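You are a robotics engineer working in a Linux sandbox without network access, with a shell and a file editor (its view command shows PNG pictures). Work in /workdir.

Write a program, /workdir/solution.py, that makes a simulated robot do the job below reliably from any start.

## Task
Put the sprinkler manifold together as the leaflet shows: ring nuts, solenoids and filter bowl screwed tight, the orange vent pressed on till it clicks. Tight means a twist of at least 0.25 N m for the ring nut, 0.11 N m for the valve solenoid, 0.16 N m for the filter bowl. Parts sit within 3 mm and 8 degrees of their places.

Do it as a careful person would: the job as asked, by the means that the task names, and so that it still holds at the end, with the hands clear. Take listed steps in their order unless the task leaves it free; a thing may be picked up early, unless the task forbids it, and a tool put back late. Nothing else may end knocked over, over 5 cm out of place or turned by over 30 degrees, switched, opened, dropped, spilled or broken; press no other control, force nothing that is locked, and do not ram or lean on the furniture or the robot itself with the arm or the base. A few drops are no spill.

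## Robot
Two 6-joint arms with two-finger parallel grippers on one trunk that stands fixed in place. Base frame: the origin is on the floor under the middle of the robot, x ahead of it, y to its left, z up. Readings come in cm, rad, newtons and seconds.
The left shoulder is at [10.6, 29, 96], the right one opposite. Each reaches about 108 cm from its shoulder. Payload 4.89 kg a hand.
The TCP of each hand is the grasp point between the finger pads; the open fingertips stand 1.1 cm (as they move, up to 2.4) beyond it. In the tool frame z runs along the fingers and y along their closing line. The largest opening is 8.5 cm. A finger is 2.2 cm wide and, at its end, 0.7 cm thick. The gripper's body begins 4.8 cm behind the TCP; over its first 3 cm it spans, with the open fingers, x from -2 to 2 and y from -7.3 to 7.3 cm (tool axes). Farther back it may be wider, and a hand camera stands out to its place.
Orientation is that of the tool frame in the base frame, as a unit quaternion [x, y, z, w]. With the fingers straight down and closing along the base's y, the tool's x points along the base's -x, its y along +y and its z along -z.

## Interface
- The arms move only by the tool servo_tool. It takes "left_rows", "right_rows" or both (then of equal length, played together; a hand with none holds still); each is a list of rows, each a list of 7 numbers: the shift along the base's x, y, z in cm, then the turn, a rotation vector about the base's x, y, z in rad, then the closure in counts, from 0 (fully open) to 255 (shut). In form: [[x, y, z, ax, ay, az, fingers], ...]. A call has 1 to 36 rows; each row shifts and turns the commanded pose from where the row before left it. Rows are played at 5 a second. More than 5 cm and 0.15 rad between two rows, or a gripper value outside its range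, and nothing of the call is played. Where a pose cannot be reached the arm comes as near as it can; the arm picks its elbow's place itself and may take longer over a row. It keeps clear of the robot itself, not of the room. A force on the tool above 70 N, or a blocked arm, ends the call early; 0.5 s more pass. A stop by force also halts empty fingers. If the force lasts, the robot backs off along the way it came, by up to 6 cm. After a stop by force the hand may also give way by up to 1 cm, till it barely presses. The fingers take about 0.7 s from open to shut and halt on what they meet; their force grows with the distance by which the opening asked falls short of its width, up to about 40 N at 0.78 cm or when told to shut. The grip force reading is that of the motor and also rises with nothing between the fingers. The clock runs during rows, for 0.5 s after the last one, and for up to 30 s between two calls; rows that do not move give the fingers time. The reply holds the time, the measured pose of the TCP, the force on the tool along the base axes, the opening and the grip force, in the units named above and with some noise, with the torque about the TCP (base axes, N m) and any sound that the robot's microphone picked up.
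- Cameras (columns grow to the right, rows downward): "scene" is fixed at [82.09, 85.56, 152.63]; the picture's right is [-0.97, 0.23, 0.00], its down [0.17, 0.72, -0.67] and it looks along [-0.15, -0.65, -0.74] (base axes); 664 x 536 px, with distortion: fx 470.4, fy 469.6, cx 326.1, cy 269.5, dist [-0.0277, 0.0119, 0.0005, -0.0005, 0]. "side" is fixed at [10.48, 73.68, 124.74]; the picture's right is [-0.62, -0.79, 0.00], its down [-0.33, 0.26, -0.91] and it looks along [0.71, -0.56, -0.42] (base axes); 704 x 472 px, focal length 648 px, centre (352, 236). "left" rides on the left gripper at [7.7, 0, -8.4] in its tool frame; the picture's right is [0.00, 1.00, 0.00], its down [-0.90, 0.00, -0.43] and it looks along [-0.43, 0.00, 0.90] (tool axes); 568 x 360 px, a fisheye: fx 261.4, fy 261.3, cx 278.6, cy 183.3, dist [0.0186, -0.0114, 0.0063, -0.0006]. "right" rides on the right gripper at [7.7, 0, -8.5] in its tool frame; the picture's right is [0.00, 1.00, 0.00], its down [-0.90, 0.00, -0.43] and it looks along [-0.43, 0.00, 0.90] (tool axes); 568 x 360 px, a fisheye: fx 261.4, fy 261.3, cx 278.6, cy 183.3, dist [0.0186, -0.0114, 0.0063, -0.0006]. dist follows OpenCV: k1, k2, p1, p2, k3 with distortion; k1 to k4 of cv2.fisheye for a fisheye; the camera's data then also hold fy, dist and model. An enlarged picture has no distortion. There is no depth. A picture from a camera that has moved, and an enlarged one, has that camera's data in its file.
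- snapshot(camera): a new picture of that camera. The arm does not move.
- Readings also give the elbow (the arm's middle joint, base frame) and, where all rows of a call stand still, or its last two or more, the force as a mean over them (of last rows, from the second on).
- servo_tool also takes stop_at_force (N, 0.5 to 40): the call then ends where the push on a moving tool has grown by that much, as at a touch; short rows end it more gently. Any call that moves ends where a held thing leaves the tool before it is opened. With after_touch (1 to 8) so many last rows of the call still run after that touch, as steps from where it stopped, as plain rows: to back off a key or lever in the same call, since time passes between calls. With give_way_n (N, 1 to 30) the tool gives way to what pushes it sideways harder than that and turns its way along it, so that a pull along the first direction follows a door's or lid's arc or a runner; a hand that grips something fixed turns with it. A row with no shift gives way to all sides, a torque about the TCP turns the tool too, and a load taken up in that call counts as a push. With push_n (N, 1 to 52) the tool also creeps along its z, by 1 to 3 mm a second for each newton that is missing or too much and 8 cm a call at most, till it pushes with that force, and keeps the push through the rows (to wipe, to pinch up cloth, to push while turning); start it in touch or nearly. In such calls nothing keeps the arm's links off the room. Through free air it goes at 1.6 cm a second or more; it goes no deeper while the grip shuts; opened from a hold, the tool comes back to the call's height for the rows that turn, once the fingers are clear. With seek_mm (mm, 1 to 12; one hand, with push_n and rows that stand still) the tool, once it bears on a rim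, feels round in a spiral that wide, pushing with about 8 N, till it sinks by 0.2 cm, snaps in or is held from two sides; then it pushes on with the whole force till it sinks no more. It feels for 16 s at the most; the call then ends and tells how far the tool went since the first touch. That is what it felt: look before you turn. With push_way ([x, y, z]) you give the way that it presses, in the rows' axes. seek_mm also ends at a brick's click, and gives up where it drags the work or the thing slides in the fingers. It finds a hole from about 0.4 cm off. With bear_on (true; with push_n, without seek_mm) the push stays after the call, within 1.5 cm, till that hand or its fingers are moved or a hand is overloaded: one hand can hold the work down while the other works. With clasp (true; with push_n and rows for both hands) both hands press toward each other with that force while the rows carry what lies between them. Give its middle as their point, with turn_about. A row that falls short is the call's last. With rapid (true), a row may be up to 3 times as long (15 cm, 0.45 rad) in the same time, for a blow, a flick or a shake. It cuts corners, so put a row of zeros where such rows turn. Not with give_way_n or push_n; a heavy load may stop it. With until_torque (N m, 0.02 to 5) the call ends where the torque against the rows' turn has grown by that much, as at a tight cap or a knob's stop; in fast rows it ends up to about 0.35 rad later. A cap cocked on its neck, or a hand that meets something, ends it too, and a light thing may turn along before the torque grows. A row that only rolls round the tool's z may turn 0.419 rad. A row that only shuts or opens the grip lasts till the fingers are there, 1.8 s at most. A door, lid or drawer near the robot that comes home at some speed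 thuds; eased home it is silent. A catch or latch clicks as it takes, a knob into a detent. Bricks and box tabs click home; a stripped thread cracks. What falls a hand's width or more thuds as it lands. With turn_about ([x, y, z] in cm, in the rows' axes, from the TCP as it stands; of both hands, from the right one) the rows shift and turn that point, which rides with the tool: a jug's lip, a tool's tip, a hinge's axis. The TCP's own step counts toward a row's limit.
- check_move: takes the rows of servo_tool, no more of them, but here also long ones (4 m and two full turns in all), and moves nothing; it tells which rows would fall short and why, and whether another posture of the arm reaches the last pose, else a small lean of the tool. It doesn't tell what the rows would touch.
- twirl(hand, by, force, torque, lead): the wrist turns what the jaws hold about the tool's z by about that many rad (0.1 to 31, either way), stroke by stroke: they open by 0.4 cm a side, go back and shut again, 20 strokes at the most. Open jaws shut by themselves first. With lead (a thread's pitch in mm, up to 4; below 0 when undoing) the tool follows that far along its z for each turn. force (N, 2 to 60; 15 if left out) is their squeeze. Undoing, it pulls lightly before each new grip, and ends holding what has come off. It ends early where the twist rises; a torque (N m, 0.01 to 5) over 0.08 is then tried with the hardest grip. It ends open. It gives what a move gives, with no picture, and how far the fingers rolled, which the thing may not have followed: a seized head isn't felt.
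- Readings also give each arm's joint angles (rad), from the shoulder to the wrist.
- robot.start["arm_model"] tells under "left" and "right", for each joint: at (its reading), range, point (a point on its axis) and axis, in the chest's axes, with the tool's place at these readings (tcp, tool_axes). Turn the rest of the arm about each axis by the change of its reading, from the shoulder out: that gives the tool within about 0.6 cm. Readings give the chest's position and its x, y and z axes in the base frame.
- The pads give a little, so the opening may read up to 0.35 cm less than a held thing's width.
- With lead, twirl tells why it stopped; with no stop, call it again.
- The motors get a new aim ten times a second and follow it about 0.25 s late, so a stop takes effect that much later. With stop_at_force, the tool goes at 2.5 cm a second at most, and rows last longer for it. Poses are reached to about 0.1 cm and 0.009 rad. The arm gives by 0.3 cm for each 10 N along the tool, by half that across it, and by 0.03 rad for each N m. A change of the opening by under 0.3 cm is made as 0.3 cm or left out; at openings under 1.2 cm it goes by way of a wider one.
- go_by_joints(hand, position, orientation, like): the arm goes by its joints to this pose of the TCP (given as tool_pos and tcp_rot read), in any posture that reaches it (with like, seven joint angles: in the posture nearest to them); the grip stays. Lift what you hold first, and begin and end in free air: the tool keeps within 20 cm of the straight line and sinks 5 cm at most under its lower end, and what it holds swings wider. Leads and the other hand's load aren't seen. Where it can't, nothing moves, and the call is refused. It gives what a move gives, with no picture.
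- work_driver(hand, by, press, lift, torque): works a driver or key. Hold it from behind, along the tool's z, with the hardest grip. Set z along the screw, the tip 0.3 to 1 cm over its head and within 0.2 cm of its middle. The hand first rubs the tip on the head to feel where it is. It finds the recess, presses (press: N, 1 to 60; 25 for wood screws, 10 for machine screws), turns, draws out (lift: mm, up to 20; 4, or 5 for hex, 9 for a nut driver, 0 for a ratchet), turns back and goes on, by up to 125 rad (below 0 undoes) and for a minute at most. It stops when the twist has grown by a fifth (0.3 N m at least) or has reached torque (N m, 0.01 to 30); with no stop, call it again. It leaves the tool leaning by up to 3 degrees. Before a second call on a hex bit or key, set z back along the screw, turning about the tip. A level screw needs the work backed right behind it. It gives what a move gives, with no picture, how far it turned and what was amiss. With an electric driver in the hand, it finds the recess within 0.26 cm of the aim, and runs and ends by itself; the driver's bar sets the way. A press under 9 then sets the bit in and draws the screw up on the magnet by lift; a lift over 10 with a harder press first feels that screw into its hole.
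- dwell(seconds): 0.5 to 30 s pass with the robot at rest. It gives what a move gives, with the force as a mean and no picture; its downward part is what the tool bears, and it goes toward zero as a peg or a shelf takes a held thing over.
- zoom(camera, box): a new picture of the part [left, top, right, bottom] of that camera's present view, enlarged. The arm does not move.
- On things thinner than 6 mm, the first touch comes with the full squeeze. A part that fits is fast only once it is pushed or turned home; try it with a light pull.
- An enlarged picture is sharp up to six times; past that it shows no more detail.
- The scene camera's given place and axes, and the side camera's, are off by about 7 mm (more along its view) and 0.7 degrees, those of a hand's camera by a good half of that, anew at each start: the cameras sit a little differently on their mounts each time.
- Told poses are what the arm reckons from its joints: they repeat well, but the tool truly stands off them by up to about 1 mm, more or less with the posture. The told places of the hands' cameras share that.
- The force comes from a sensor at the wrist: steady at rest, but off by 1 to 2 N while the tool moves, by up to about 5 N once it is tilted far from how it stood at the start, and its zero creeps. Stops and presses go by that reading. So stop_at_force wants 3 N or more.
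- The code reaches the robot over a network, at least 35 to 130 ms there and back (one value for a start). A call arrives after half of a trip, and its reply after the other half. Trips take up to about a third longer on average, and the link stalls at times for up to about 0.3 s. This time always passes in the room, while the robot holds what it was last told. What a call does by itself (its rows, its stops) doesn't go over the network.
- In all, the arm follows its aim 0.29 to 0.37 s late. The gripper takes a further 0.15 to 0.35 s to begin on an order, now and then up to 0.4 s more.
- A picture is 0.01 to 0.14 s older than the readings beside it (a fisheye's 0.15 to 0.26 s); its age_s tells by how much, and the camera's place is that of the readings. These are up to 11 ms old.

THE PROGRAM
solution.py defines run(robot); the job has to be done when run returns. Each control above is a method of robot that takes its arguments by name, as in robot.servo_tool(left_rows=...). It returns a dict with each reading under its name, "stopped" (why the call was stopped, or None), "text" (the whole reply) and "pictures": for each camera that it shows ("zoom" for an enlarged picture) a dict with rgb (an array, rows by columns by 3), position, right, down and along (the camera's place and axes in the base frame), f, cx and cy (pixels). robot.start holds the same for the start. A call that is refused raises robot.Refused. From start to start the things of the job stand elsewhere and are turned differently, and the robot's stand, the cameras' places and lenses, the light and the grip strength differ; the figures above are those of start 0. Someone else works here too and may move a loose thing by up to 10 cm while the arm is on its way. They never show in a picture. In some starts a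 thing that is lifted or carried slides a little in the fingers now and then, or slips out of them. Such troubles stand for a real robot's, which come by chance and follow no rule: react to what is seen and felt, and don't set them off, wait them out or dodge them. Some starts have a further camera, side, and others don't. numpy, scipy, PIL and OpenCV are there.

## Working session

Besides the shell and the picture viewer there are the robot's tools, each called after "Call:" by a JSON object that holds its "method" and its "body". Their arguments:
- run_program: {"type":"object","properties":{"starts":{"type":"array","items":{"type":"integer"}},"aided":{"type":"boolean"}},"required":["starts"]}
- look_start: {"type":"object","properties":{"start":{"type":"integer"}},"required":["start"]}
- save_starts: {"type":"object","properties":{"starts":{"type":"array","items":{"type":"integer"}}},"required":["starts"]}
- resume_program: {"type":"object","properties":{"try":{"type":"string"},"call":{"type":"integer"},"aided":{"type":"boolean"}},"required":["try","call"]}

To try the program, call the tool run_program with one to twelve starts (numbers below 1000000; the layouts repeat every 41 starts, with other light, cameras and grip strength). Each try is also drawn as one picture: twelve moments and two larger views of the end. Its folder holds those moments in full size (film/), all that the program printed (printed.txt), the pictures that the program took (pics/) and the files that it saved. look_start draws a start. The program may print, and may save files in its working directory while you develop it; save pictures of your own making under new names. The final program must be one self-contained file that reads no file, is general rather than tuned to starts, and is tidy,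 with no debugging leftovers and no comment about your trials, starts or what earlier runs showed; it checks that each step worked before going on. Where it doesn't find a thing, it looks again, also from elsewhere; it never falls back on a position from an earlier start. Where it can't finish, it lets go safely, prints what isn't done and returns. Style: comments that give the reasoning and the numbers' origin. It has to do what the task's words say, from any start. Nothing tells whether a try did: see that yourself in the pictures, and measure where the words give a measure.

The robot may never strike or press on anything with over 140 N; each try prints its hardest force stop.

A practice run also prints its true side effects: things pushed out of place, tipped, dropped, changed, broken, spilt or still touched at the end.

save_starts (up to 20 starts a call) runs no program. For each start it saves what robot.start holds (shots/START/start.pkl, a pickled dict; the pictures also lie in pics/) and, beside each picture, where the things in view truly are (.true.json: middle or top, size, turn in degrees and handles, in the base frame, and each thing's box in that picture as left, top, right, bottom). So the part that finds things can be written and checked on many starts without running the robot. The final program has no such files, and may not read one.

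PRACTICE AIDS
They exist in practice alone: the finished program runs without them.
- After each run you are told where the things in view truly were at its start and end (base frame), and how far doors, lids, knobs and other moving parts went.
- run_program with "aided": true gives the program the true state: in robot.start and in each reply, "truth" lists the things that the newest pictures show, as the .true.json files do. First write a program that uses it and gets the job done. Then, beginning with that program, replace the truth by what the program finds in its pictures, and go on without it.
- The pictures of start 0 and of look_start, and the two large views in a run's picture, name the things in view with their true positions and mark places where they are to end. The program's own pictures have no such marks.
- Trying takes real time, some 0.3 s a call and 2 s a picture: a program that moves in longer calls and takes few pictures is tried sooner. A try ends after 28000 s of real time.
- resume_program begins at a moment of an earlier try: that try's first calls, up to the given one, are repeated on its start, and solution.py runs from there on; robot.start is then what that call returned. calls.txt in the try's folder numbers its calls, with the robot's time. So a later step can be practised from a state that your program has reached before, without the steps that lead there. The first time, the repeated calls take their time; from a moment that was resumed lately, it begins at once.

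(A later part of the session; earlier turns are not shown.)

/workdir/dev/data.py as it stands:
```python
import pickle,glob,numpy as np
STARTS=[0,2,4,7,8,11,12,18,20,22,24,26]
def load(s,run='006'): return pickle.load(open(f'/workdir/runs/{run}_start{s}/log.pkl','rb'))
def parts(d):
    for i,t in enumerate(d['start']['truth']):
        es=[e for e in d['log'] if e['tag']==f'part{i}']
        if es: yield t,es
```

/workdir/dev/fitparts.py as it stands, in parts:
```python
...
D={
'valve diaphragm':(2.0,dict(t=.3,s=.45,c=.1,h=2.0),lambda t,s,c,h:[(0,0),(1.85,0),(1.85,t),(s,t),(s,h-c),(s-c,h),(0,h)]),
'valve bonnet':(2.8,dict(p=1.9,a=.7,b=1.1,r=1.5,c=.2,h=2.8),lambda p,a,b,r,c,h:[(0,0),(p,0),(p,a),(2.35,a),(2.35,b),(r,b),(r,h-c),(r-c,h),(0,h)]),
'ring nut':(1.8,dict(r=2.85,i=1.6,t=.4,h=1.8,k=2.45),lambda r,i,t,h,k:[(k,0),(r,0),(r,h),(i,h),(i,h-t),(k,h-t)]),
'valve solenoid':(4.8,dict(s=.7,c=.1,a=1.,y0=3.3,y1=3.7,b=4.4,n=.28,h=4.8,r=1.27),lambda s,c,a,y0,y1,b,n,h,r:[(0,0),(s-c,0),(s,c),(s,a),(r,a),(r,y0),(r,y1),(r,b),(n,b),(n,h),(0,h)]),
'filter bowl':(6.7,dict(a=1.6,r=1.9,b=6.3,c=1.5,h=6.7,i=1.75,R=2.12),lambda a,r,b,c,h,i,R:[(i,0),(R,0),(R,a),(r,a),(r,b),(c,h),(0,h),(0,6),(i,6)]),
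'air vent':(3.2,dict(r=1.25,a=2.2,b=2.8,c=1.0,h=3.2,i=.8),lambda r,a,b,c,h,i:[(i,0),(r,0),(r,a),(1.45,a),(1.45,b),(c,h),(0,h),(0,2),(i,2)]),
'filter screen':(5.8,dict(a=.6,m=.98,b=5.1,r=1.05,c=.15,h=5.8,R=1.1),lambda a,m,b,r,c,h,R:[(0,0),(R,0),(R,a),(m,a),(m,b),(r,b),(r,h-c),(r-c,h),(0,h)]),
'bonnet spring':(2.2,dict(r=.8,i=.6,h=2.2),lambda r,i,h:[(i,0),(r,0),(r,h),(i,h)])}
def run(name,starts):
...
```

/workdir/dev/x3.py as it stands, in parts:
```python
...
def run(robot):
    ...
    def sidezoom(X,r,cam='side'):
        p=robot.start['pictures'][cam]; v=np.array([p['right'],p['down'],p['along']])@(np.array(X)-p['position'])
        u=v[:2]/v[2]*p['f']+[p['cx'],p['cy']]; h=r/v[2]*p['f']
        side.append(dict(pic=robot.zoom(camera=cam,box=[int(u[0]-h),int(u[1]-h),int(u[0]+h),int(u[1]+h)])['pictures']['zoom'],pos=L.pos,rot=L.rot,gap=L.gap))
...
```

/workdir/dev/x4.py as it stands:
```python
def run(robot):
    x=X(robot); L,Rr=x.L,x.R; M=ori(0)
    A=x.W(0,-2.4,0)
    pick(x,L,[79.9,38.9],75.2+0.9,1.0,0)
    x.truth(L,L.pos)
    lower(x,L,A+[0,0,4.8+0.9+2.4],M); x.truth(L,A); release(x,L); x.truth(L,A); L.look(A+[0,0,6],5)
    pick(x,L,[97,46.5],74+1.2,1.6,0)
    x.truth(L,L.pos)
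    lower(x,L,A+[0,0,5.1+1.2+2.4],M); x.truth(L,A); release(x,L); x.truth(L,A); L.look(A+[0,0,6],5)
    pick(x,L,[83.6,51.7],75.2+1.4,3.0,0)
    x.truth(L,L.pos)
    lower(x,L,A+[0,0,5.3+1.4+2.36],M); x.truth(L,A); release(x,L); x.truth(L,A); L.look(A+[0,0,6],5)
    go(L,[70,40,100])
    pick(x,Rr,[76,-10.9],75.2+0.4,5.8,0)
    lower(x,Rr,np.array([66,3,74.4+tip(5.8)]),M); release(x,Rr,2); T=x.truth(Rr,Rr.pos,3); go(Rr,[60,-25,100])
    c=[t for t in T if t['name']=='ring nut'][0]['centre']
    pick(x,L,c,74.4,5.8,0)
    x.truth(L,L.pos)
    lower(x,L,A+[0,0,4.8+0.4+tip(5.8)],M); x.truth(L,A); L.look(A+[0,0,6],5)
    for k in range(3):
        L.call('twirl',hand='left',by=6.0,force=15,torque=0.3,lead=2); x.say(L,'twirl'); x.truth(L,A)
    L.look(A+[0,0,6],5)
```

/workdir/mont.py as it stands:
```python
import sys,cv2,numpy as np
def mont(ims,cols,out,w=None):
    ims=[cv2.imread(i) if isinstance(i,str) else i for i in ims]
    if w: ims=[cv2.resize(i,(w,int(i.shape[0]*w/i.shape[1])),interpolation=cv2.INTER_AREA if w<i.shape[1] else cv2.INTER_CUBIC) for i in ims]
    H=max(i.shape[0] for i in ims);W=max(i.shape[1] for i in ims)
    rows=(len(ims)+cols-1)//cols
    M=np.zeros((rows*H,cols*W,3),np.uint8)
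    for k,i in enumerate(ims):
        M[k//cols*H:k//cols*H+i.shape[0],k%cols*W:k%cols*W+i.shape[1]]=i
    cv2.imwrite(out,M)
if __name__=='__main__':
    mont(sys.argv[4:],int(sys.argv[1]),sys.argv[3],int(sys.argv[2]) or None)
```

View /workdir/tmp/m.png

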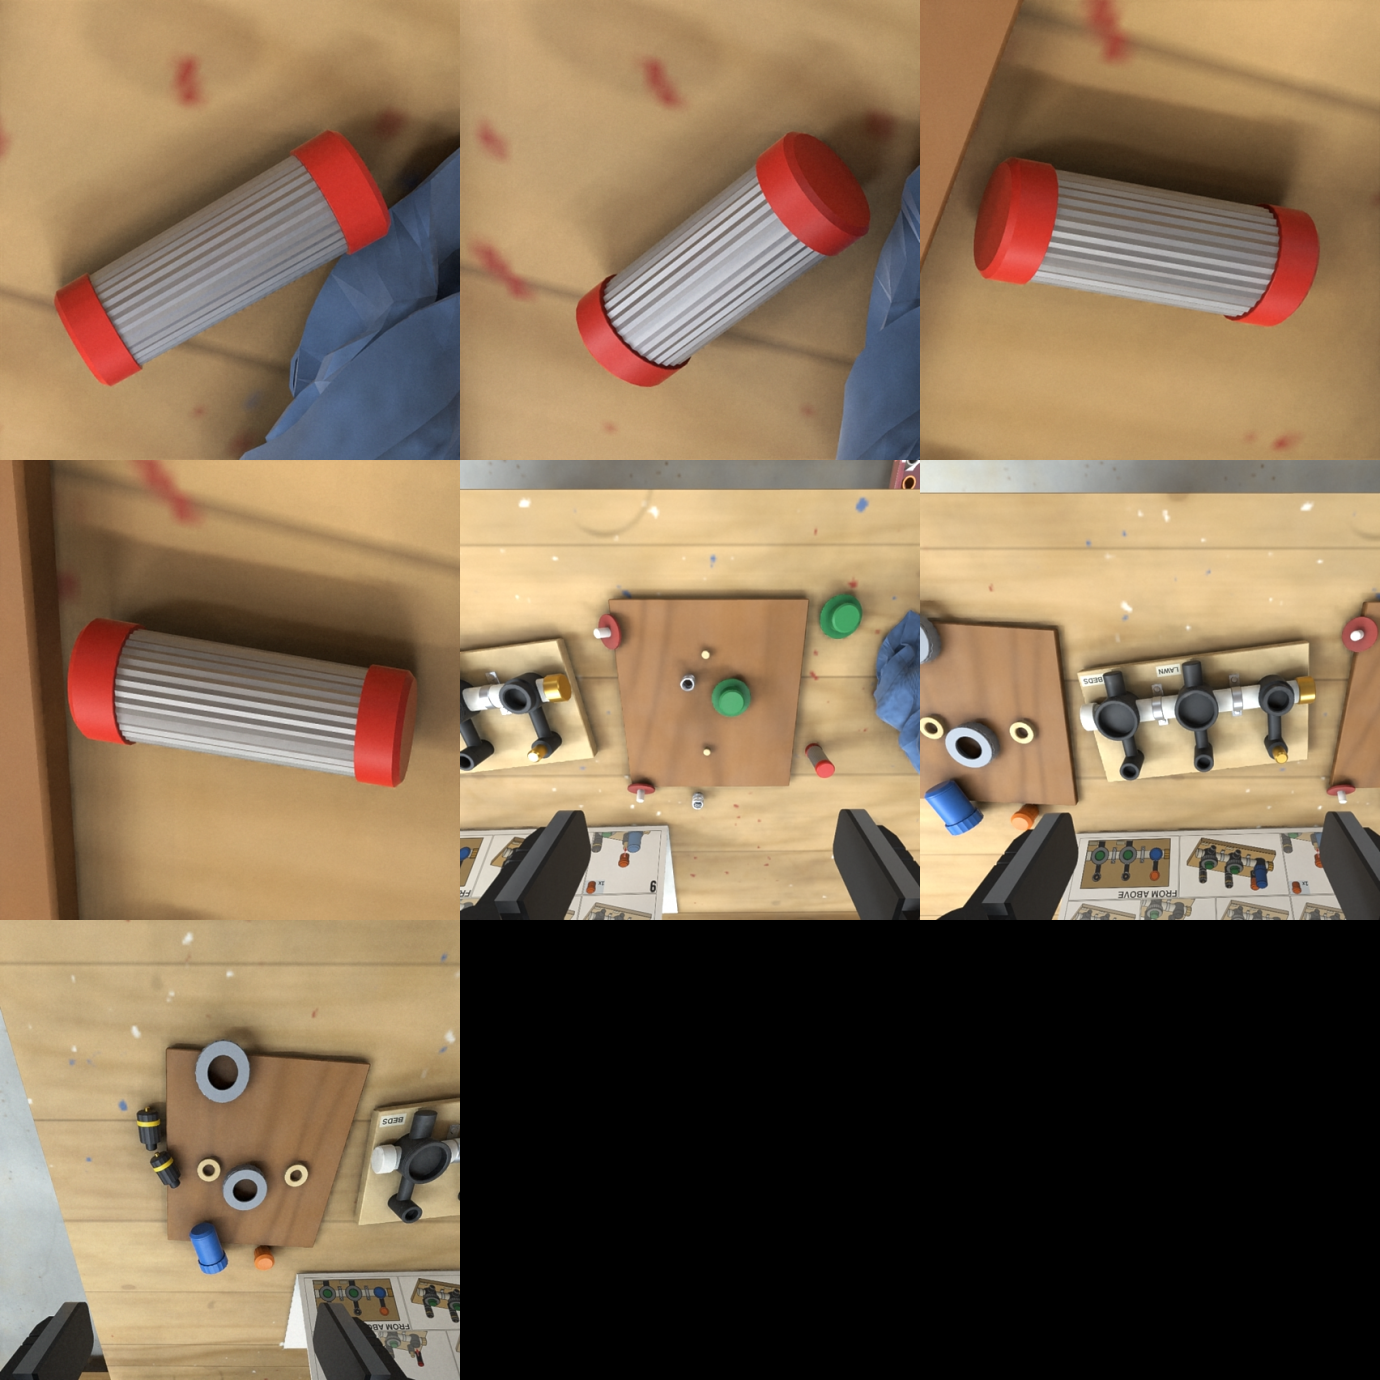

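```bash
cd /workdir/dev && cat > handfit.py <<'E'
import sys; sys.path.insert(0,'/workdir')
from data import *; from calib import V; from mont import mont; import cv2, itertools
def tip(gap): return np.interp(gap,[0,1.11,1.83,2.85,3.84,5.25,6.84,8.52],[2.36,2.4,2.39,2.36,2.26,2.03,1.65,1.08])
def boxes(gap):
    y,z=gap/2,tip(gap)
    # half-width x, y0,y1, z0,z1
    F=[(1.1,y,y+0.75,z-3.75,z),(0.8,y,y+1.5,z-3.75,z-1.2),(1.4,y,y+2.4,z-4.6,z-3.4),(2.0,y-0.0,y+3.2,z-6.2,z-4.4),(2.0,0,5.0+0.55*y,-9.5,z-6.0)]
    B=[(-w,w,a,b,c,d) for w,a,b,c,d in F]+[(-w,w,-b,-a,c,d) for w,a,b,c,d in F]
    B+=[(-3.8,3.8,-4.3,4.3,-19,-6.5),(3.8,9.6,-1.6,1.6,-12.5,-8.0),(-6.2,-3.8,-2,2,-13,-8.5)]
    return B
d=load(0,'007'); ims=[]
for e in d['side']+[e for e in d['log'] if e['tag']=='fingers']:
    v=V(e['pic']); im=(255*(v.rgb[...,::-1]/255.)**0.5).astype(np.uint8).copy()
    for b in boxes(e['gap']):
        C=np.array(list(itertools.product(b[:2],b[2:4],b[4:])))@e['rot'].T+e['pos']
        if ((C-v.p)@v.M[:,2]).min()<0.5: continue
        u=v.px(C)
        for i in range(8):
            for k in (1,2,4):
                if not i&k: cv2.line(im,tuple(u[i].round().astype(int)),tuple(u[i|k].round().astype(int)),(0,255,0),1,cv2.LINE_AA)
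    ims.append(im)
mont(ims[:6],3,'../tmp/m.png',500)
E
python3 handfit.py
```

```text
(no output)
```

View /workdir/tmp/m.png

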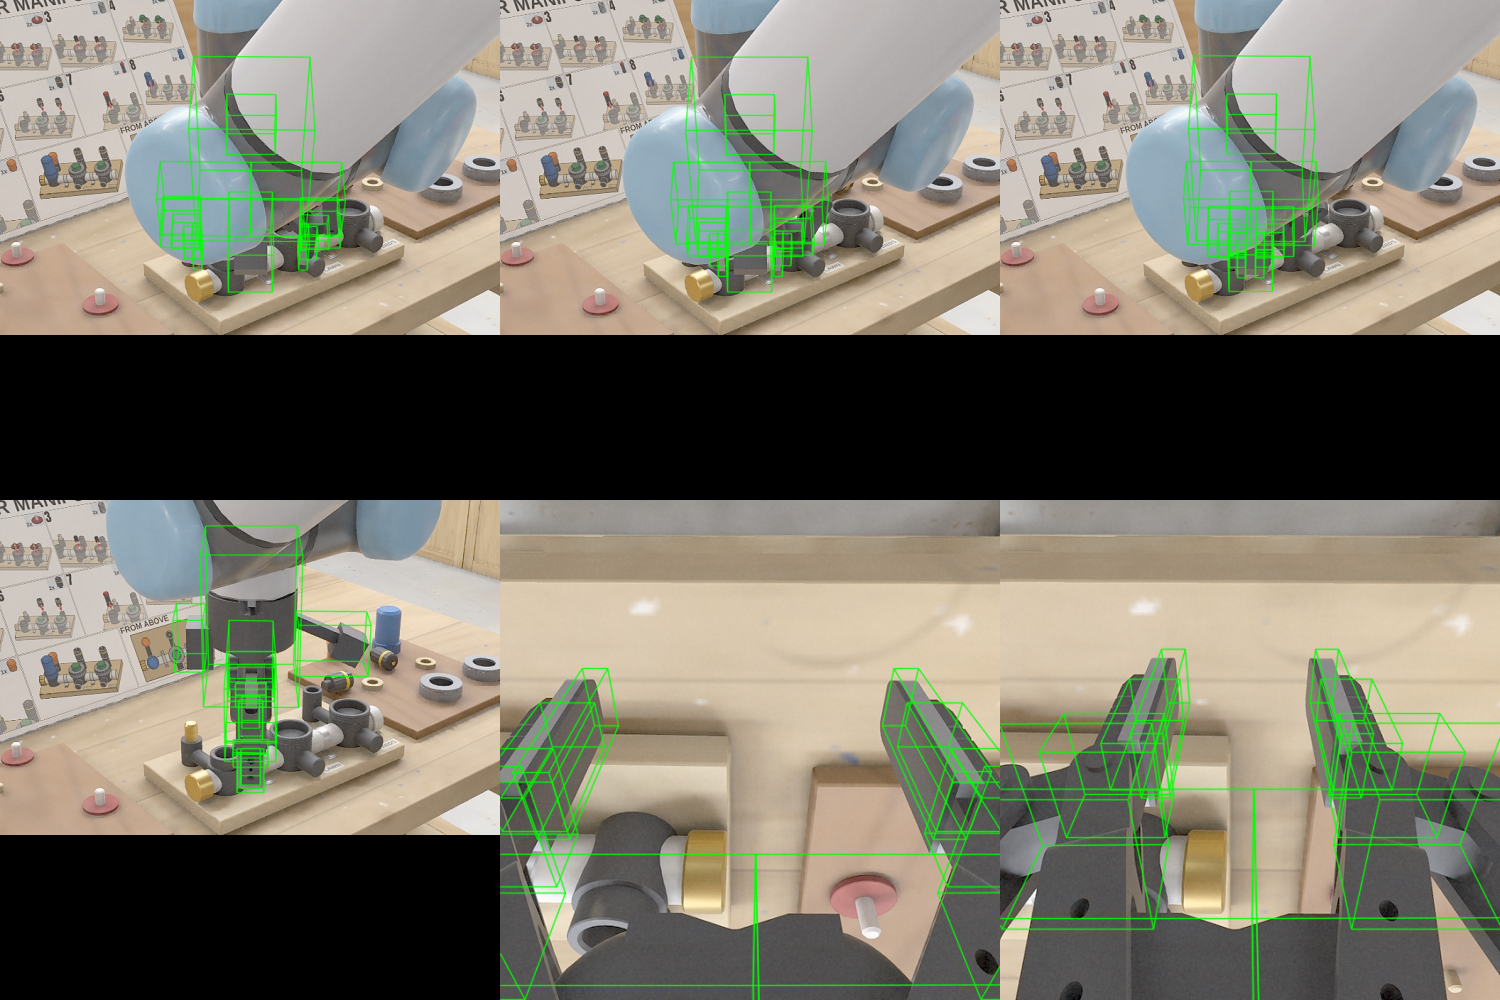

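```bash
mkdir -p /workdir/src && cd /workdir/src && cat > a_shapes.py <<'E'
"""Puts the sprinkler manifold together as its leaflet shows.

Every part is a solid of revolution, so its pose is a middle and an axis. The hand cameras
find it by laying its known shape over their pictures. The left hand, which reaches all seats
with its fingers straight down, does the fitting; a part that lies on its side or out of that
hand's reach is first stood up where it can be taken from above. Each step is checked, and
whatever has moved, slid or fallen is looked for again.

Units are cm, rad, N and N m. Shapes and colours were measured in the cameras' pictures.
"""
import functools
import itertools
from dataclasses import dataclass

import cv2
import numpy as np
from scipy.spatial.transform import Rotation

UP = np.array([0.0, 0.0, 1.0])


class Setback(Exception):
    """A step did not work; the part is looked for and tried again."""


# ---------------------------------------------------------------- geometry

def unit(v):
    v = np.asarray(v, float)
    return v / np.maximum(np.linalg.norm(v, axis=-1, keepdims=True), 1e-12)


def dot(a, b):
    return (a * b).sum(-1)


def turn(vector):
    """The rotation matrix of a rotation vector, or of each in a list."""
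    return Rotation.from_rotvec(vector).as_matrix()


def turn_between(old, new):
    """The rotation vector, in base axes, from one orientation to another."""
    return Rotation.from_matrix(new @ np.swapaxes(old, -1, -2)).as_rotvec()


def spin(angle):
    """A turn about the vertical."""
    return turn(np.multiply.outer(angle, UP))


def frame(axis, toward=(1.0, 0.013, 0.007)):
    """Axes (as columns) with z along `axis` and x as near to `toward` as can be."""
    z = unit(axis)
    y = unit(np.cross(z, toward))
    return np.stack([np.cross(y, z), y, z], -1)


def angle_between(a, b):
    return np.arccos(np.clip(dot(unit(a), unit(b)), -1, 1))


def circle(count):
    """Evenly spread level directions."""
    return spin(np.arange(count) * 2 * np.pi / count)[:, :, 0]


class Lathe:
    """A solid of revolution; its outline of (radius, height) runs up the outside."""

    CELL, BORDER = 0.025, 0.6

    def __init__(self, outline, at=(0, 0, 0), axis=UP):
        self.outline = np.array(outline, float)
        self.at, self.axes = np.array(at, float), frame(axis)
        self.corner = np.array([0, self.outline[:, 1].min() - self.BORDER])
        corners = np.round((self.outline - self.corner) / self.CELL).astype(np.int32)
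        solid = np.zeros(corners.max(0)[::-1] + int(self.BORDER / self.CELL), np.uint8)
        cv2.fillPoly(solid, [corners], 1)
        self.table = self.CELL * (cv2.distanceTransform(1 - solid, cv2.DIST_L2, 5)
                                  - cv2.distanceTransform(solid, cv2.DIST_L2, 5))

    def distance(self, points):
        """Signed distance from the surface (below 0 inside); it levels off at BORDER."""
        local = (points - self.at) @ self.axes
        column = np.hypot(local[..., 0], local[..., 1]) / self.CELL + 0.5
        row = (local[..., 2] - self.corner[1]) / self.CELL + 0.5
        rows, columns = self.table.shape
        return self.table[row.clip(0, rows - 1).astype(int), column.clip(0, columns - 1).astype(int)]

    def edges(self, eye, step):
        """Points and tangents on the rims, and on the flanks' silhouettes as seen from `eye`."""
        eye = (eye - self.at) @ self.axes
        points, tangents = [], []
        for (r, z), (r2, z2) in zip(self.outline, np.roll(self.outline, -1, 0)):
            if r > 0:
                out = circle(max(12, int(2 * np.pi * r / step)))
                points.append(r * out + z * UP)
                tangents.append(np.cross(UP, out))
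            if z2 - z > step and min(r, r2) > 0:
                slope = (r2 - r) / (z2 - z)
                grazing = (r + slope * (eye[2] - z)) / max(np.hypot(*eye[:2]), 1e-6)
                if abs(grazing) < 1:
                    rise = np.arange(step / 2, z2 - z, step)[:, None]
                    for sign in (-1, 1):
                        out = spin(np.arctan2(eye[1], eye[0]) + sign * np.arccos(grazing))[:, 0]
                        points.append((r + slope * rise) * out + (z + rise) * UP)
                        tangents.append(np.tile(unit(slope * out + UP), (len(rise), 1)))
        return np.vstack(points) @ self.axes.T + self.at, np.vstack(tangents) @ self.axes.T

    @functools.cached_property
    def skin(self):
        """Points all over the surface, close enough to leave no hole in the height map."""
        ends = zip(self.outline, np.roll(self.outline, -1, 0))
        rings = np.vstack([np.linspace(a, b, int(np.linalg.norm(b - a) / 0.13) + 2) for a, b in ends])
        points = np.vstack([r * circle(int(48 * r) + 1) + z * UP for r, z in rings])
        return points @ self.axes.T + self.at


def rod(radius, low, high):
    return [(0, low), (radius, low), (radius, high), (0, high)]


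# ---------------------------------------------------------------- the things of the job

@dataclass(eq=False)
class Kind:
    """One kind of part. Its own heights count from its underside, seat heights from the bench."""

    name: str
    outline: list      # (radius, height)
    paint: list        # (from this height on, colour)
    holds: list        # (height, width) of places where fingers get a grip; the first is the best
    seats: list        # (x, y) on the manifold
    rim: float         # its underside may first touch something at this height
    rest: float        # and comes to rest here when it is put on
    home: float        # and ends here
    pitch: float = 0   # of its thread, in mm
    tight: float = 0   # the twist that the task asks for

    def __post_init__(self):
        self.radius, self.height = np.max(self.outline, 0)
        self.solid = Lathe(np.array(self.outline) - [0, self.height / 2])

    def below(self, axis):
        """How far the lowest point lies under the middle."""
        r, z = self.solid.outline.T
        up = axis[..., 2:]
        return (r * np.sqrt(np.maximum(0, 1 - up ** 2)) - z * up).max(-1)

    @functools.cached_property
    def dots(self):
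        """What it looks like from each tenth degree off its axis: points, colour and area.

        160 points lie on the surface in sight. 60 more form a halo just outside of it, where
        its colours must not show; they bear the number after the last colour.
        """
        random = np.random.default_rng(0)
        size = np.hypot(self.radius, self.height / 2) + 0.4
        points, colours, areas = [], [], []
        for angle in np.radians(np.arange(0, 181, 10)):
            sight = turn([0, angle, 0])
            starts = random.uniform(-size, size, (2500, 2)) @ sight[:, :2].T
            rays = starts[:, None] + np.arange(-size, size, 0.06)[:, None] * sight[:, 2]
            distance = self.solid.distance(rays)
            miss = distance.min(1)
            met = rays[np.arange(len(rays)), np.maximum(distance, 0).argmin(1)]
            on, halo = met[miss <= 0], met[(miss > 0.06) & (miss < 0.36)]
            share = (2 * size) ** 2 / len(rays)
            areas.append(np.r_[[share * len(on) / 160] * 160, [share * len(halo) / 60] * 60])
            on, halo = np.resize(on, (160, 3)), np.resize(halo, (60, 3))
            band = np.searchsorted([z for z, _ in self.paint[1:]], on[:, 2] + self.height / 2)
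            points.append(np.r_[on, halo])
            colours.append(np.r_[band, [len(self.paint)] * 60])
        return np.array(points, np.float32), np.array(colours), np.array(areas)


@dataclass(eq=False)
class Part:
    kind: Kind
    middle: np.ndarray
    axis: np.ndarray   # from its underside to its top


VALVES, PORTS = [(0, -2.4), (9, -2.4)], [(0, 4.2), (9, 4.2)]
FILTER_HEAD, VENT_POST = [(-9, -2.4)], [(-9, 4.2)]

DIAPHRAGM = Kind(
    "diaphragm", [(0, 0), (1.85, 0), (1.85, 0.3), (0.5, 0.3), (0.5, 1.85), (0.35, 2), (0, 2)],
    [(0, "maroon"), (0.36, "white")], [(1.5, 1.0), (0.15, 3.7)], VALVES, 6.0, 5.1, 5.1)
SPRING = Kind(
    "spring", [(0.6, 0), (0.8, 0), (0.8, 2.2), (0.6, 2.2)],
    [(0, "steel")], [(1.6, 1.6), (1.1, 1.6)], VALVES, 7.1, 5.45, 5.45)
BONNET = Kind(
    "bonnet", [(0, 0), (1.9, 0), (1.9, 0.7), (2.35, 0.7), (2.35, 1), (1.5, 1), (1.5, 2.6),
               (1.3, 2.8), (0, 2.8)],
    [(0, "green")], [(2.2, 3.0), (0.85, 4.7)], VALVES, 7.7, 5.5, 5.5)
NUT = Kind(
    "ring nut", [(2.45, 0), (2.87, 0), (2.87, 1.5), (2.78, 1.8), (1.62, 1.8), (1.62, 1.5), (2.45, 1.5)],
    [(0, "grey")], [(1.2, 5.8)], VALVES, 8.3, 5.8, 5.2, pitch=3, tight=0.25)
SOLENOID = Kind(
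    "solenoid", [(0, 0), (0.6, 0), (0.7, 0.1), (0.7, 1), (1.28, 1), (1.28, 3.25), (1.28, 3.7),
                 (1.28, 4.25), (1.12, 4.4), (0.27, 4.4), (0.27, 4.8), (0, 4.8)],
    [(0, "black"), (3.25, "yellow"), (3.7, "black"), (4.45, "brass")], [(3.3, 2.6), (2.4, 2.6)],
    PORTS, 5.8, 5.4, 5.0, pitch=2, tight=0.11)
SCREEN = Kind(
    "filter screen", [(0, 0), (1.1, 0), (1.1, 0.7), (1.02, 0.7), (1.02, 5), (1.1, 5), (1.1, 5.68),
                      (0.98, 5.8), (0, 5.8)],
    [(0, "red"), (0.72, "mesh"), (4.98, "red")], [(4.6, 2.2), (2.9, 2.2), (1.7, 2.2)],
    FILTER_HEAD, 6.0, 5.0, 5.0)
BOWL = Kind(
    "filter bowl", [(1.76, 0), (2.16, 0), (2.16, 1.6), (1.87, 1.6), (1.87, 6.3), (1.46, 6.7), (0, 6.7),
                    (0, 6.3), (1.4, 6.3), (1.76, 5.9)],
    [(0, "blue")], [(4.9, 3.75), (3.5, 3.75)], FILTER_HEAD, 10.8, 5.65, 5.05, pitch=3, tight=0.16)
VENT = Kind(
    "air vent", [(0.8, 0), (1.27, 0), (1.27, 2.15), (1.45, 2.15), (1.45, 2.8), (1.04, 3.2), (0, 3.2),
                 (0, 2.1), (0.8, 2.1)],
    [(0, "orange")], [(2.3, 2.9)], VENT_POST, 7.0, 5.1, 5.0)
LEAFLET_ORDER = [DIAPHRAGM, SPRING, BONNET, NUT, SOLENOID, SCREEN, BOWL, VENT]

# The bare manifold, about the middle of its base's underside, with x along the main pipe.
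BASE_SIZE = np.array([27.0, 15.0, 1.8])
MANIFOLD_BODY = (
    [Lathe([(0, 1.8), (2.4, 1.8), (2.4, 6), (2, 6), (2, 5), (0, 5)], (x, y, 0)) for x, y in VALVES]
    + [Lathe([(0, 1.8), (1.2, 1.8), (1.2, 5.8), (0.75, 5.8), (0.75, 4.9), (0, 4.9)], (x, y, 0))
       for x, y in PORTS]
    + [Lathe([(0, 1.8), (2, 1.8), (2, 4.8), (1.7, 4.8), (1.7, 6), (1.15, 6), (1.15, 5), (0, 5)], (x, y, 0))
       for x, y in FILTER_HEAD]
    + [Lathe([(0, 1.8), (1.2, 1.8), (1.2, 4.8), (0.75, 4.8), (0.75, 6.65), (0.6, 6.8), (0, 6.8)], (x, y, 0))
       for x, y in VENT_POST]
    + [Lathe(rod(1.1, -7.1, y), (x, 0, 3.2), (0, 1, 0)) for x, y in VALVES]
    + [Lathe(rod(0.8, -2.4, y), (x, 0, 3.2), (0, 1, 0)) for x, y in PORTS + VENT_POST]
    + [Lathe([(0, -13.3), (1.6, -13.3), (1.6, -11.7), (1.3, -11.7), (1.3, 12), (1.6, 12), (1.6, 13.4),
              (0, 13.4)], (0, -2.4, 3.2), (1, 1e-9, 0))])
# Spots on it, seen from above, whose colours tell where it stands and which way round.
MANIFOLD_MARKS = {
    "black": np.vstack([np.r_[seat, 5.8] + radius * circle(count) for seats, radius, count in (
        (VALVES, 1.9, 10), (FILTER_HEAD, 1.4, 8), (PORTS, 0.8, 6)) for seat in seats]
        + [[(x, y, 4) for x, _ in VALVES for y in (-6.5, -5.5)],
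           [(x, y, 4) for x, _ in PORTS + VENT_POST for y in (1, 2)]]),
    "brass": np.array([(-12.5, y, 4.5) for y in (-3.2, -2.4, -1.6)] + [(-9, 4.2, 6.5)]),
    "white": np.array([(x, y, 4.4) for x in (-6, -3.2, 3.2, 5.9, 12.7) for y in (-2.9, -1.9)]),
    "wood": np.array([(x, y, 1.8) for x in (-12.5, -4.5, 4.5, 12.5) for y in (1.5, 4, 6.5)]),
}

# The gripper (a Robotiq 2F-85). Its fingertips swing forward as they shut.
WIDEST = 8.52
CAMERA_AT = np.array([7.7, 0, -8.45])
CAMERA_LEAN = 0.445   # of its line of sight, from the tool's z toward the fingers
CAMERA_AXES = turn([0, -CAMERA_LEAN, 0]) @ spin(np.pi / 2)


def fingertip(gap):
    """How far the fingertips stand beyond the TCP."""
    return np.interp(gap, [0, 1.8, 2.85, 3.85, 5.25, 6.85, WIDEST], [2.38, 2.39, 2.36, 2.26, 2.03, 1.65, 1.08])


def finger_boxes(gap):
    """Pad, its carrier, the joint behind it and the links, as (x, y, z) ranges in the tool frame."""
    y, z = gap / 2, fingertip(gap)
    boxes = [(1.1, 0.75, z - 3.75, z), (0.8, 1.35, z - 3.75, z - 1.1), (1.4, 2.4, z - 4.6, z - 3.4),
             (2.0, 3.2, z - 6.2, z - 4.4), (2.0, 5 - 0.45 * y, -9.5, z - 6.2)]
    return [((-half, half), (side * y, side * (y + thick)), (back, front))
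            for half, thick, back, front in boxes for side in (-1, 1)]


# The palm, the camera on its strut and the plug opposite.
BODY_BOXES = [((-3, 3), (-4.3, 4.3), (-8, -6.3)), ((-3.8, 3.8), (-3.8, 3.8), (-19, -8)),
              ((3.8, 9.8), (-1.7, 1.7), (-12, -7.6)), ((-6, -3.8), (-2, 2), (-13, -8.5))]


@functools.cache
def hand_points(gap):
    """Points on the hand's boxes, closest together on the pads, which go between things."""
    points = []
    for i, box in enumerate(finger_boxes(gap) + BODY_BOXES):
        step = 0.75 if i < 2 else 2.6
        points += itertools.product(*[np.linspace(a, b, int(abs(b - a) / step + 1.99)) for a, b in box])
    return np.array(points, np.float32)
E
cat > b_vision.py <<'E'


# ---------------------------------------------------------------- seeing

# Colours as log(red/green), log(blue/green) and log(brightness), each less that of the bench's
# wood in the same camera, which takes out its cast and gain: the mean, then the spread.
COLOURS = {
    "wood": ((0.02, -0.03, -0.2), (0.06, 0.09, 0.4)),
    "board": ((0.22, 0.0, -0.5), (0.06, 0.08, 0.4)),
    "maroon": ((0.65, 0.35, -0.7), (0.14, 0.1, 0.4)),
    "red": ((0.95, 0.25, -0.6), (0.25, 0.14, 0.4)),
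    "orange": ((0.48, -0.45, -0.35), (0.14, 0.22, 0.4)),
    "yellow": ((0.0, -0.85, -0.25), (0.1, 0.3, 0.4)),
    "brass": ((0.1, -0.6, -0.4), (0.1, 0.25, 0.5)),
    "green": ((-0.9, -0.15, -0.7), (0.25, 0.13, 0.4)),
    "blue": ((-0.8, 0.9, -0.5), (0.25, 0.17, 0.4)),
    "grey": ((-0.22, 0.44, -0.4), (0.06, 0.08, 0.4)),
    "black": ((-0.18, 0.38, -1.25), (0.08, 0.1, 0.35)),
    "white": ((-0.13, 0.3, 0.05), (0.06, 0.08, 0.3)),
    "steel": ((-0.12, 0.32, -0.4), (0.08, 0.1, 0.55)),
    "mesh": ((-0.11, 0.3, -0.3), (0.07, 0.1, 0.35)),
}


def tones(rgb):
    """The three numbers by which colours are told apart; the 8 calms the grain of dark pixels."""
    log = np.log(cv2.GaussianBlur(rgb.astype(np.float32), (0, 0), 0.7) + 8)
    return np.dstack([log[..., 0] - log[..., 1], log[..., 2] - log[..., 1], log.mean(-1)])


class Camera:
    """What is learnt about a hand's camera: how it truly sits, and how it shows the bench's wood."""

    def __init__(self):
        self.error = np.zeros(6)   # shift and turn from its told place, in its own axes
        self.wood = None


class View:
    """An enlarged picture, which is a pinhole view, taken with the fingers open by `gap`."""

    def __init__(self, picture, camera, gap):
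        self.rgb, self.camera, self.gap = picture["rgb"], camera, gap
        self.size = np.array(self.rgb.shape[1::-1])
        self.focal = picture["f"]
        self.centre = np.array([picture["cx"], picture["cy"]]) - 0.5
        self.told_at = np.array(picture["position"], float)
        self.told_axes = frame(picture["along"], picture["right"])
        self.tones = tones(self.rgb)
        self.matches = {}

    def place(self, error=None):
        error = self.camera.error if error is None else error
        return self.told_at + self.told_axes @ error[:3], self.told_axes @ turn(error[3:])

    def project(self, points, error=None):
        at, axes = self.place(error)
        local = (points - at) @ axes
        return local[..., :2] / np.maximum(local[..., 2:], 0.3) * self.focal + self.centre

    def on_level(self, pixels, height):
        at, axes = self.place()
        rays = np.c_[(pixels - self.centre) / self.focal, np.ones(len(pixels))] @ axes.T
        return at + rays * (height - at[2]) / rays[:, 2:]

    def pick(self, pixels):
        """Row and column of these pixels; those outside the picture go to its border."""
        pixels = (pixels + 0.5).clip(0, self.size - 1).astype(np.int32)
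        return pixels[..., 1], pixels[..., 0]

    @functools.cached_property
    def clear(self):
        """Where the picture shows the room, not the own fingers; its border counts as hidden."""
        tool_axes = self.told_axes @ CAMERA_AXES.T
        tool_at = self.told_at - tool_axes @ CAMERA_AT
        clear = np.zeros(self.rgb.shape[:2], np.uint8)
        clear[3:-3, 3:-3] = 1
        for box in finger_boxes(self.gap) + BODY_BOXES[:1]:
            corners = np.array(list(itertools.product(*box)))
            corners += 0.12 * np.sign(corners - corners.mean(0))
            pixels = self.project(corners @ tool_axes.T + tool_at).clip(-2e4, 2e4)
            cv2.fillConvexPoly(clear, cv2.convexHull(pixels.astype(np.int32)), 0)
        return clear.astype(bool) & (self.rgb.max(-1) > 3)

    def likelihood(self, colour):
        mean, spread = np.float32(COLOURS[colour])
        return -0.5 * (((self.tones - self.camera.wood - mean) / spread) ** 2).sum(-1) - np.log(spread).sum()

    @functools.cached_property
    def ground(self):
        return np.maximum(self.likelihood("wood"), self.likelihood("board"))

    def match(self, colour):
        """Per pixel, from 1 (surely this colour) to -1 (surely not); 0 where hidden.

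        A part's colour has to beat the two woods, and the flat chance of any other colour.
        """
        if colour not in self.matches:
            rival = {"wood": "board", "board": "wood"}.get(colour)
            odds = self.likelihood(colour) - np.maximum(self.likelihood(rival) if rival else self.ground, -1)
            self.matches[colour] = (odds / 2.5).clip(-1, 1) * self.clear
        return self.matches[colour]

    def layers(self, kind):
        """The matches of a kind's colours, and last the penalty for those colours in its halo."""
        own = [self.match(colour) for _, colour in kind.paint]
        return np.array(own + [-np.maximum(np.max(own, 0), 0)])

    @functools.cached_property
    def light(self):
        return cv2.GaussianBlur((self.rgb.astype(np.float32) / 255) ** 1.3, (0, 0), 0.8)

    def nearest_edges(self, pixels, normals, span):
        """For each pixel the offset along its normal to a near, strong edge, and its strength."""
        steps = np.arange(-span - 1, span + 1.1, 0.5)
        along = normals[:, None, None, ::-1] * [-1, 1] * np.array([-3, -1.5, 0, 1.5, 3])[:, None]
        grid = pixels[:, None, None] + normals[:, None, None] * steps[:, None, None] + along
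        grid = grid.astype(np.float32).reshape(len(pixels), -1, 2)
        profile = cv2.remap(self.light, grid, None, cv2.INTER_LINEAR, borderMode=cv2.BORDER_REPLICATE)
        profile = profile.reshape(len(pixels), -1, 5, 3).mean(2)
        # Contrast relative to the light there, so that edges on black parts count as well.
        slope = np.linalg.norm(profile[:, 2:] - profile[:, :-2], axis=-1)
        slope *= 2.5 / (profile.mean((1, 2))[:, None] + 0.01) ** 0.75
        before, here, after, steps = slope[:, :-2], slope[:, 1:-1], slope[:, 2:], steps[2:-2]
        peaks = here * (here >= after) * (here > before)
        best = np.arange(len(pixels)), (np.sqrt(peaks) * np.exp(-(steps / span) ** 2)).argmax(1)
        bend = np.minimum(before - 2 * here + after, -1e-6)[best]
        return steps[best[1]] + (0.25 * (before - after)[best] / bend).clip(-0.5, 0.5), peaks[best]


def colour_scores(kind, middles, axes, views, layers):
    """For many poses at once: the area (cm2) that the pictures confirm, and the area in sight."""
    points, colours, areas = kind.dots
    confirmed, in_sight = 0, 0
    for view, layer in zip(views, layers):
        sight = unit(middles - view.place()[0])
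        index = np.round(np.degrees(angle_between(axes, sight)) / 10).astype(int)
        spots = middles[:, None] + points[index] @ frame(axes, sight).transpose(0, 2, 1)
        rows, columns = view.pick(view.project(spots))
        confirmed += dot(layer[colours[index], rows, columns], areas[index])
        in_sight += dot(view.clear[rows, columns] * (colours[index] < len(kind.paint)), areas[index])
    return confirmed, in_sight


def colour_quality(part, views):
    """The share of the part's colours that is where it should be, from -1 to 1."""
    layers = [view.layers(part.kind) for view in views]
    confirmed, in_sight = colour_scores(part.kind, part.middle[None], part.axis[None], views, layers)
    return confirmed[0] / max(in_sight[0], 1.0)


def search_colours(kind, views, middle, axes, reach, lean, penalty, random):
    """The pose that explains the pictures' colours best, by a random search that narrows.

    One search begins from each of `axes`, and the weaker ones are given up along the way.
    `reach` and `lean` are the first steps' size; `penalty` rates poses by what else is known.
    """
    layers = [view.layers(kind) for view in views]
    middles = np.tile(middle, (len(axes), 1))
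    area = kind.dots[2][:, :160].sum(1).mean() * len(views)
    for stage in range(14):
        count, tries = len(axes), max(24, 300 // len(axes))
        steps = random.normal(size=(2, count, tries, 3)) * random.uniform(0.2, 1, (2, count, tries, 1))
        steps[:, :, 0] = 0
        middles = (middles[:, None] + steps[0] * max(reach * 0.72 ** stage, 0.04)).reshape(-1, 3)
        axes = unit(axes[:, None] + steps[1] * max(lean * 0.82 ** stage, 0.03)).reshape(-1, 3)
        scores = colour_scores(kind, middles, axes, views, layers)[0] / area - penalty(middles, axes)
        best = scores.reshape(count, tries).argmax(1) + tries * np.arange(count)
        best = best[np.argsort(-scores[best])][:count if stage < 4 else max(2, count * 2 // 3)]
        middles, axes = middles[best], axes[best]
    return Part(kind, middles[0], axes[0])


SIGHT_STEPS = np.r_[0.06, 0.1, 0.15, np.arange(0.22, 1.2, 0.12), np.arange(1.3, 9, 0.3)]


def fit_edges(solids, pose, start, spread, views, spans, step, covers=()):
    """Moves a body till its edges lie on those in the pictures.

    `pose(x, view)` gives the body's origin and axes and the camera's error for the numbers x,
    which are expected within `spread` of `start`. Edges are sought within each of `spans` (cm)
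    in turn. `covers` are other solids, in the base frame, that may hide some of them.
    Returns x and the share of the edges in sight that were met within 0.4 mm.
    """
    x, firmness, found = np.array(start, float), 1 / np.square(spread), []

    def misses(x):
        parts = []
        for view, points, targets, normals in found:
            origin, axes, error = pose(x, view)
            parts.append(dot(view.project(points @ axes.T + origin, error) - targets, normals))
        return np.concatenate(parts)

    for span in spans:
        found, trust = [], []
        for view in views:
            origin, axes, error = pose(x, view)
            camera = view.place(error)[0]
            eye = (camera - origin) @ axes
            points, tangents = map(np.vstack, zip(*[solid.edges(eye, step) for solid in solids]))
            seen = view.clear[view.pick(view.project(points @ axes.T + origin, error))]
            for solid, in_base in [(s, False) for s in solids] + [(s, True) for s in covers]:
                rays = points[seen, None] + unit(eye - points[seen])[:, None] * SIGHT_STEPS[:, None]
                seen[seen] = solid.distance(rays @ axes.T + origin if in_base else rays).min(1) > -0.045
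            if seen.sum() < 8:
                continue
            spots, tangents = points[seen] @ axes.T + origin, tangents[seen] @ axes.T
            pixels = view.project(spots, error)
            normals = unit(view.project(spots + 0.01 * tangents, error) - pixels)[:, ::-1] * [1, -1]
            scale = view.focal / np.linalg.norm(spots - camera, axis=1).mean()
            offsets, strengths = view.nearest_edges(pixels, normals, max(2.5, span * scale))
            found.append((view, points[seen], pixels + normals * offsets[:, None], normals / scale))
            trust.append(np.minimum(1, strengths / 0.12) * (strengths > 0.04))
        if not found:
            return x, 0.0
        trust = np.concatenate(trust)
        for narrowing in (2, 4, 6):
            miss = misses(x)
            slopes = np.array([(misses(x + nudge) - miss) / 1e-4 for nudge in 1e-4 * np.eye(len(x))]).T
            # Neighbouring points err together, so each counts as good to 1 mm only.
            weights = trust / (1 + (miss * narrowing / span) ** 2) ** 2 / 0.1 ** 2
            x = x - np.linalg.solve(slopes.T @ (slopes * weights[:, None]) + np.diag(firmness),
                                    slopes.T @ (weights * miss) + firmness * (x - start))
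    return x, float(np.mean(trust * (np.abs(misses(x)) < 0.04)))


def fit_part(part, views, spread=(0.3, 0.3, 0.3, 0.15, 0.15), toward=(1.0, 0.013, 0.007), covers=()):
    """Refines a pose by edges; `spread` is the doubt in shift and lean along the part's own axes."""
    axes = frame(part.axis, toward)

    def pose(x, view):
        return part.middle + axes @ x[:3], axes @ turn([x[3], x[4], 0]), view.camera.error

    x, quality = fit_edges([part.kind.solid], pose, np.zeros(5), spread, views,
                           (0.25, 0.18, 0.12, 0.08), 0.15, covers)
    middle, axes, _ = pose(x, views[0])
    return Part(part.kind, middle, axes[:, 2]), quality


# Directions to begin a search from when nothing is known of a part's axis.
ALL_WAYS = unit(np.vstack([[UP, -UP], circle(10), circle(5) + 1.1 * UP, circle(5) - 1.1 * UP]))


def search_lying(kind, views, near, reach, levels, random):
    """Searches by colours for a part that rests on something between two `levels`."""
    def penalty(middles, axes):
        lowest = middles[:, 2] - kind.below(axes)
        strayed = np.maximum(0, np.linalg.norm(middles[:, :2] - near[:2], axis=1) - 2 * reach - 1)
        return 0.3 * np.abs(lowest - lowest.clip(*levels)) + strayed

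    return search_colours(kind, views, near, ALL_WAYS, reach, 0.45, penalty, random)


def settle_pose(part, views):
    """Refines a pose by edges, either way up, as colours alone hardly tell a part's ends apart."""
    results = []
    for sign in (1, -1):
        fitted, edges = fit_part(Part(part.kind, part.middle, sign * part.axis), views)
        colours = colour_quality(fitted, views)
        results.append((edges + 2 * colours, fitted, edges, colours))
    return max(results, key=lambda result: result[0])[1:]
E
cat > ../dev/lib.py <<'E'
import glob,sys,pickle,time
sys.path.insert(0,'/workdir')
from mont import mont
exec(''.join(open(f).read() for f in sorted(glob.glob('/workdir/src/[a-z]_*.py'))))
np.set_printoptions(precision=2,suppress=True,linewidth=200)
NAME={'valve diaphragm':DIAPHRAGM,'bonnet spring':SPRING,'valve bonnet':BONNET,'ring nut':NUT,'valve solenoid':SOLENOID,'filter screen':SCREEN,'filter bowl':BOWL,'air vent':VENT}
def draw(view,things,gamma=0.7):
    im=(255*(view.rgb[...,::-1]/255.)**gamma).astype(np.uint8).copy()
    im[~view.clear]=im[~view.clear]//2+np.uint8([60,0,0])
    for t in things:
        sol,o,F=([t.kind.solid],t.middle,frame(t.axis)) if isinstance(t,Part) else t
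        eye=(view.place()[0]-o)@F; P=np.vstack([s.edges(eye,0.15)[0] for s in sol])
        rays=P[:,None]+unit(eye-P)[:,None]*SIGHT_STEPS[:,None]
        P=P[np.all([s.distance(rays).min(1)>-0.045 for s in sol],0)]
        for u in view.project(P@F.T+o).clip(-1e4,1e4): cv2.circle(im,tuple(np.round(u*16).astype(int)),12,(255,0,255),-1,cv2.LINE_AA,4)
    return im
E
cd ../dev && cat > t_col.py <<'E'
from lib import *
from data import *
random=np.random.default_rng(0)
out={}; S={}
for s in STARTS:
    d=load(s); m=d['start']['truth'][0]; cams={k:Camera() for k in('left','right')}
    for side,cam in cams.items():
        sv=[View(e['pic'],cam,e['gap']) for e in d['log'] if e['tag']=='survey' and e['side']==side]
        T=np.vstack([v.tones[v.clear] for v in sv]); T=T[(T[:,1]<-0.15)&(T[:,0]>0)&(T[:,0]<0.3)]; cam.wood=np.median(T,0)
        vs=[View(e['pic'],cam,e['gap']) for e in d['log'] if e['tag']=='cal' and e['side']==side][:6]
        t0=time.time()
        x,q=fit_edges(MANIFOLD_BODY,lambda x,v:(x[:3],spin(x[3]),x[4:]),np.r_[m['centre'][:2],74,np.radians(m['yaw']),np.zeros(6)],[.1,.1,.05,.02,.4,.4,.4,.007,.007,.007],vs,(1,.7,.5,.3,.2,.12),0.4) if vs else (np.zeros(10),0)
        cam.error=x[4:]; print(s,side,cam.wood,len(vs),x[4:]*[1,1,1,1e3,1e3,1e3],round(q,2),round(time.time()-t0,1))
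    out[s]={k:(c.error,c.wood) for k,c in cams.items()}
pickle.dump(out,open('../tmp/cams006.pkl','wb'))
E
python3 t_col.py
```

```text
0 left [ 0.17 -0.29  4.96] 6 [ 0.09 -0.02  0.45  2.58  1.05 -7.63] 0.51 1.1
0 right [ 0.11 -0.25  5.13] 3 [-0.14  0.28 -0.87  1.9  -4.24 -1.3 ] 0.43 0.6
2 left [ 0.18 -0.35  4.94] 6 [-0.08 -0.21 -0.34  0.42  0.17  0.98] 0.55 1.1
2 right [ 0.2  -0.33  5.19] 3 [ 0.34 -0.39 -0.39 -8.28 -4.29 -4.65] 0.41 0.5
4 left [ 0.13 -0.32  5.17] 6 [-0.18  0.13 -0.1  -1.7  11.22  2.68] 0.44 1.1
4 right [ 0.18 -0.34  5.03] 3 [-0.17 -0.09  0.49  8.83 -3.49  0.43] 0.24 0.6
7 left [ 0.14 -0.29  5.19] 6 [ 0.14 -0.11  0.6   5.03  1.55  1.92] 0.5 1.1
7 right [ 0.14 -0.29  5.08] 3 [ 0.23  0.46 -0.    7.06 -6.08 -6.06] 0.46 0.6
8 left [ 0.19 -0.32  4.99] 6 [-0.02 -0.24  0.09  7.08 -6.56  5.77] 0.48 1.1
8 right [ 0.17 -0.34  5.13] 3 [-0.19 -0.17  0.55  3.78  0.23 -1.17] 0.52 0.5
11 left [ 0.2  -0.37  5.05] 6 [-0.08 -0.14  0.59 -5.11  1.92 -2.15] 0.52 1.1
11 right [ 0.21 -0.38  5.18] 3 [ 0.2  -0.38  0.06  9.25  4.17  0.58] 0.43 0.6
12 left [ 0.22 -0.35  5.01] 6 [ 0.2  -0.02  0.16 -4.15  9.84  8.21] 0.36 1.1
12 right [ 0.19 -0.31  5.26] 3 [ 0.34  0.04  0.01 -8.83 -1.46  1.39] 0.54 0.5
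18 left [ 0.17 -0.29  5.15] 6 [ 0.18 -0.18 -0.59  4.51  1.45  8.25] 0.47 1.0
18 right [ 0.17 -0.29  5.26] 3 [0.18 0.19 0.11 0.54 4.83 5.42] 0.4 0.5
20 left [ 0.24 -0.38  5.02] 6 [-0.21 -0.09  0.51 -4.75 -5.7   4.02] 0.53 1.1
20 right [ 0.22 -0.36  5.25] 3 [-0.2  -0.16  0.2  -0.66 -2.48  0.02] 0.44 0.6
22 left [ 0.23 -0.39  4.92] 6 [ 0.03 -0.46  0.75  5.93 -1.93 -5.02] 0.45 1.1
22 right [ 0.18 -0.35  5.13] 3 [ 0.35 -0.17 -0.05  1.7  -2.31 -0.63] 0.51 0.5
24 left [ 0.15 -0.29  5.07] 6 [-0.14 -0.37 -0.4  -0.52 -3.15 -1.22] 0.51 1.0
24 right [ 0.16 -0.29  5.21] 3 [ 0.17 -0.1   0.45  4.68  4.64 -0.98] 0.46 0.5
26 left [ 0.21 -0.41  4.9 ] 6 [-0.03 -0.04 -0.17  1.59  6.2  10.96] 0.42 1.1
26 right [ 0.18 -0.41  5.  ] 3 [-0.03  0.07  0.47 -1.57  0.94 -4.17] 0.57 0.5
```

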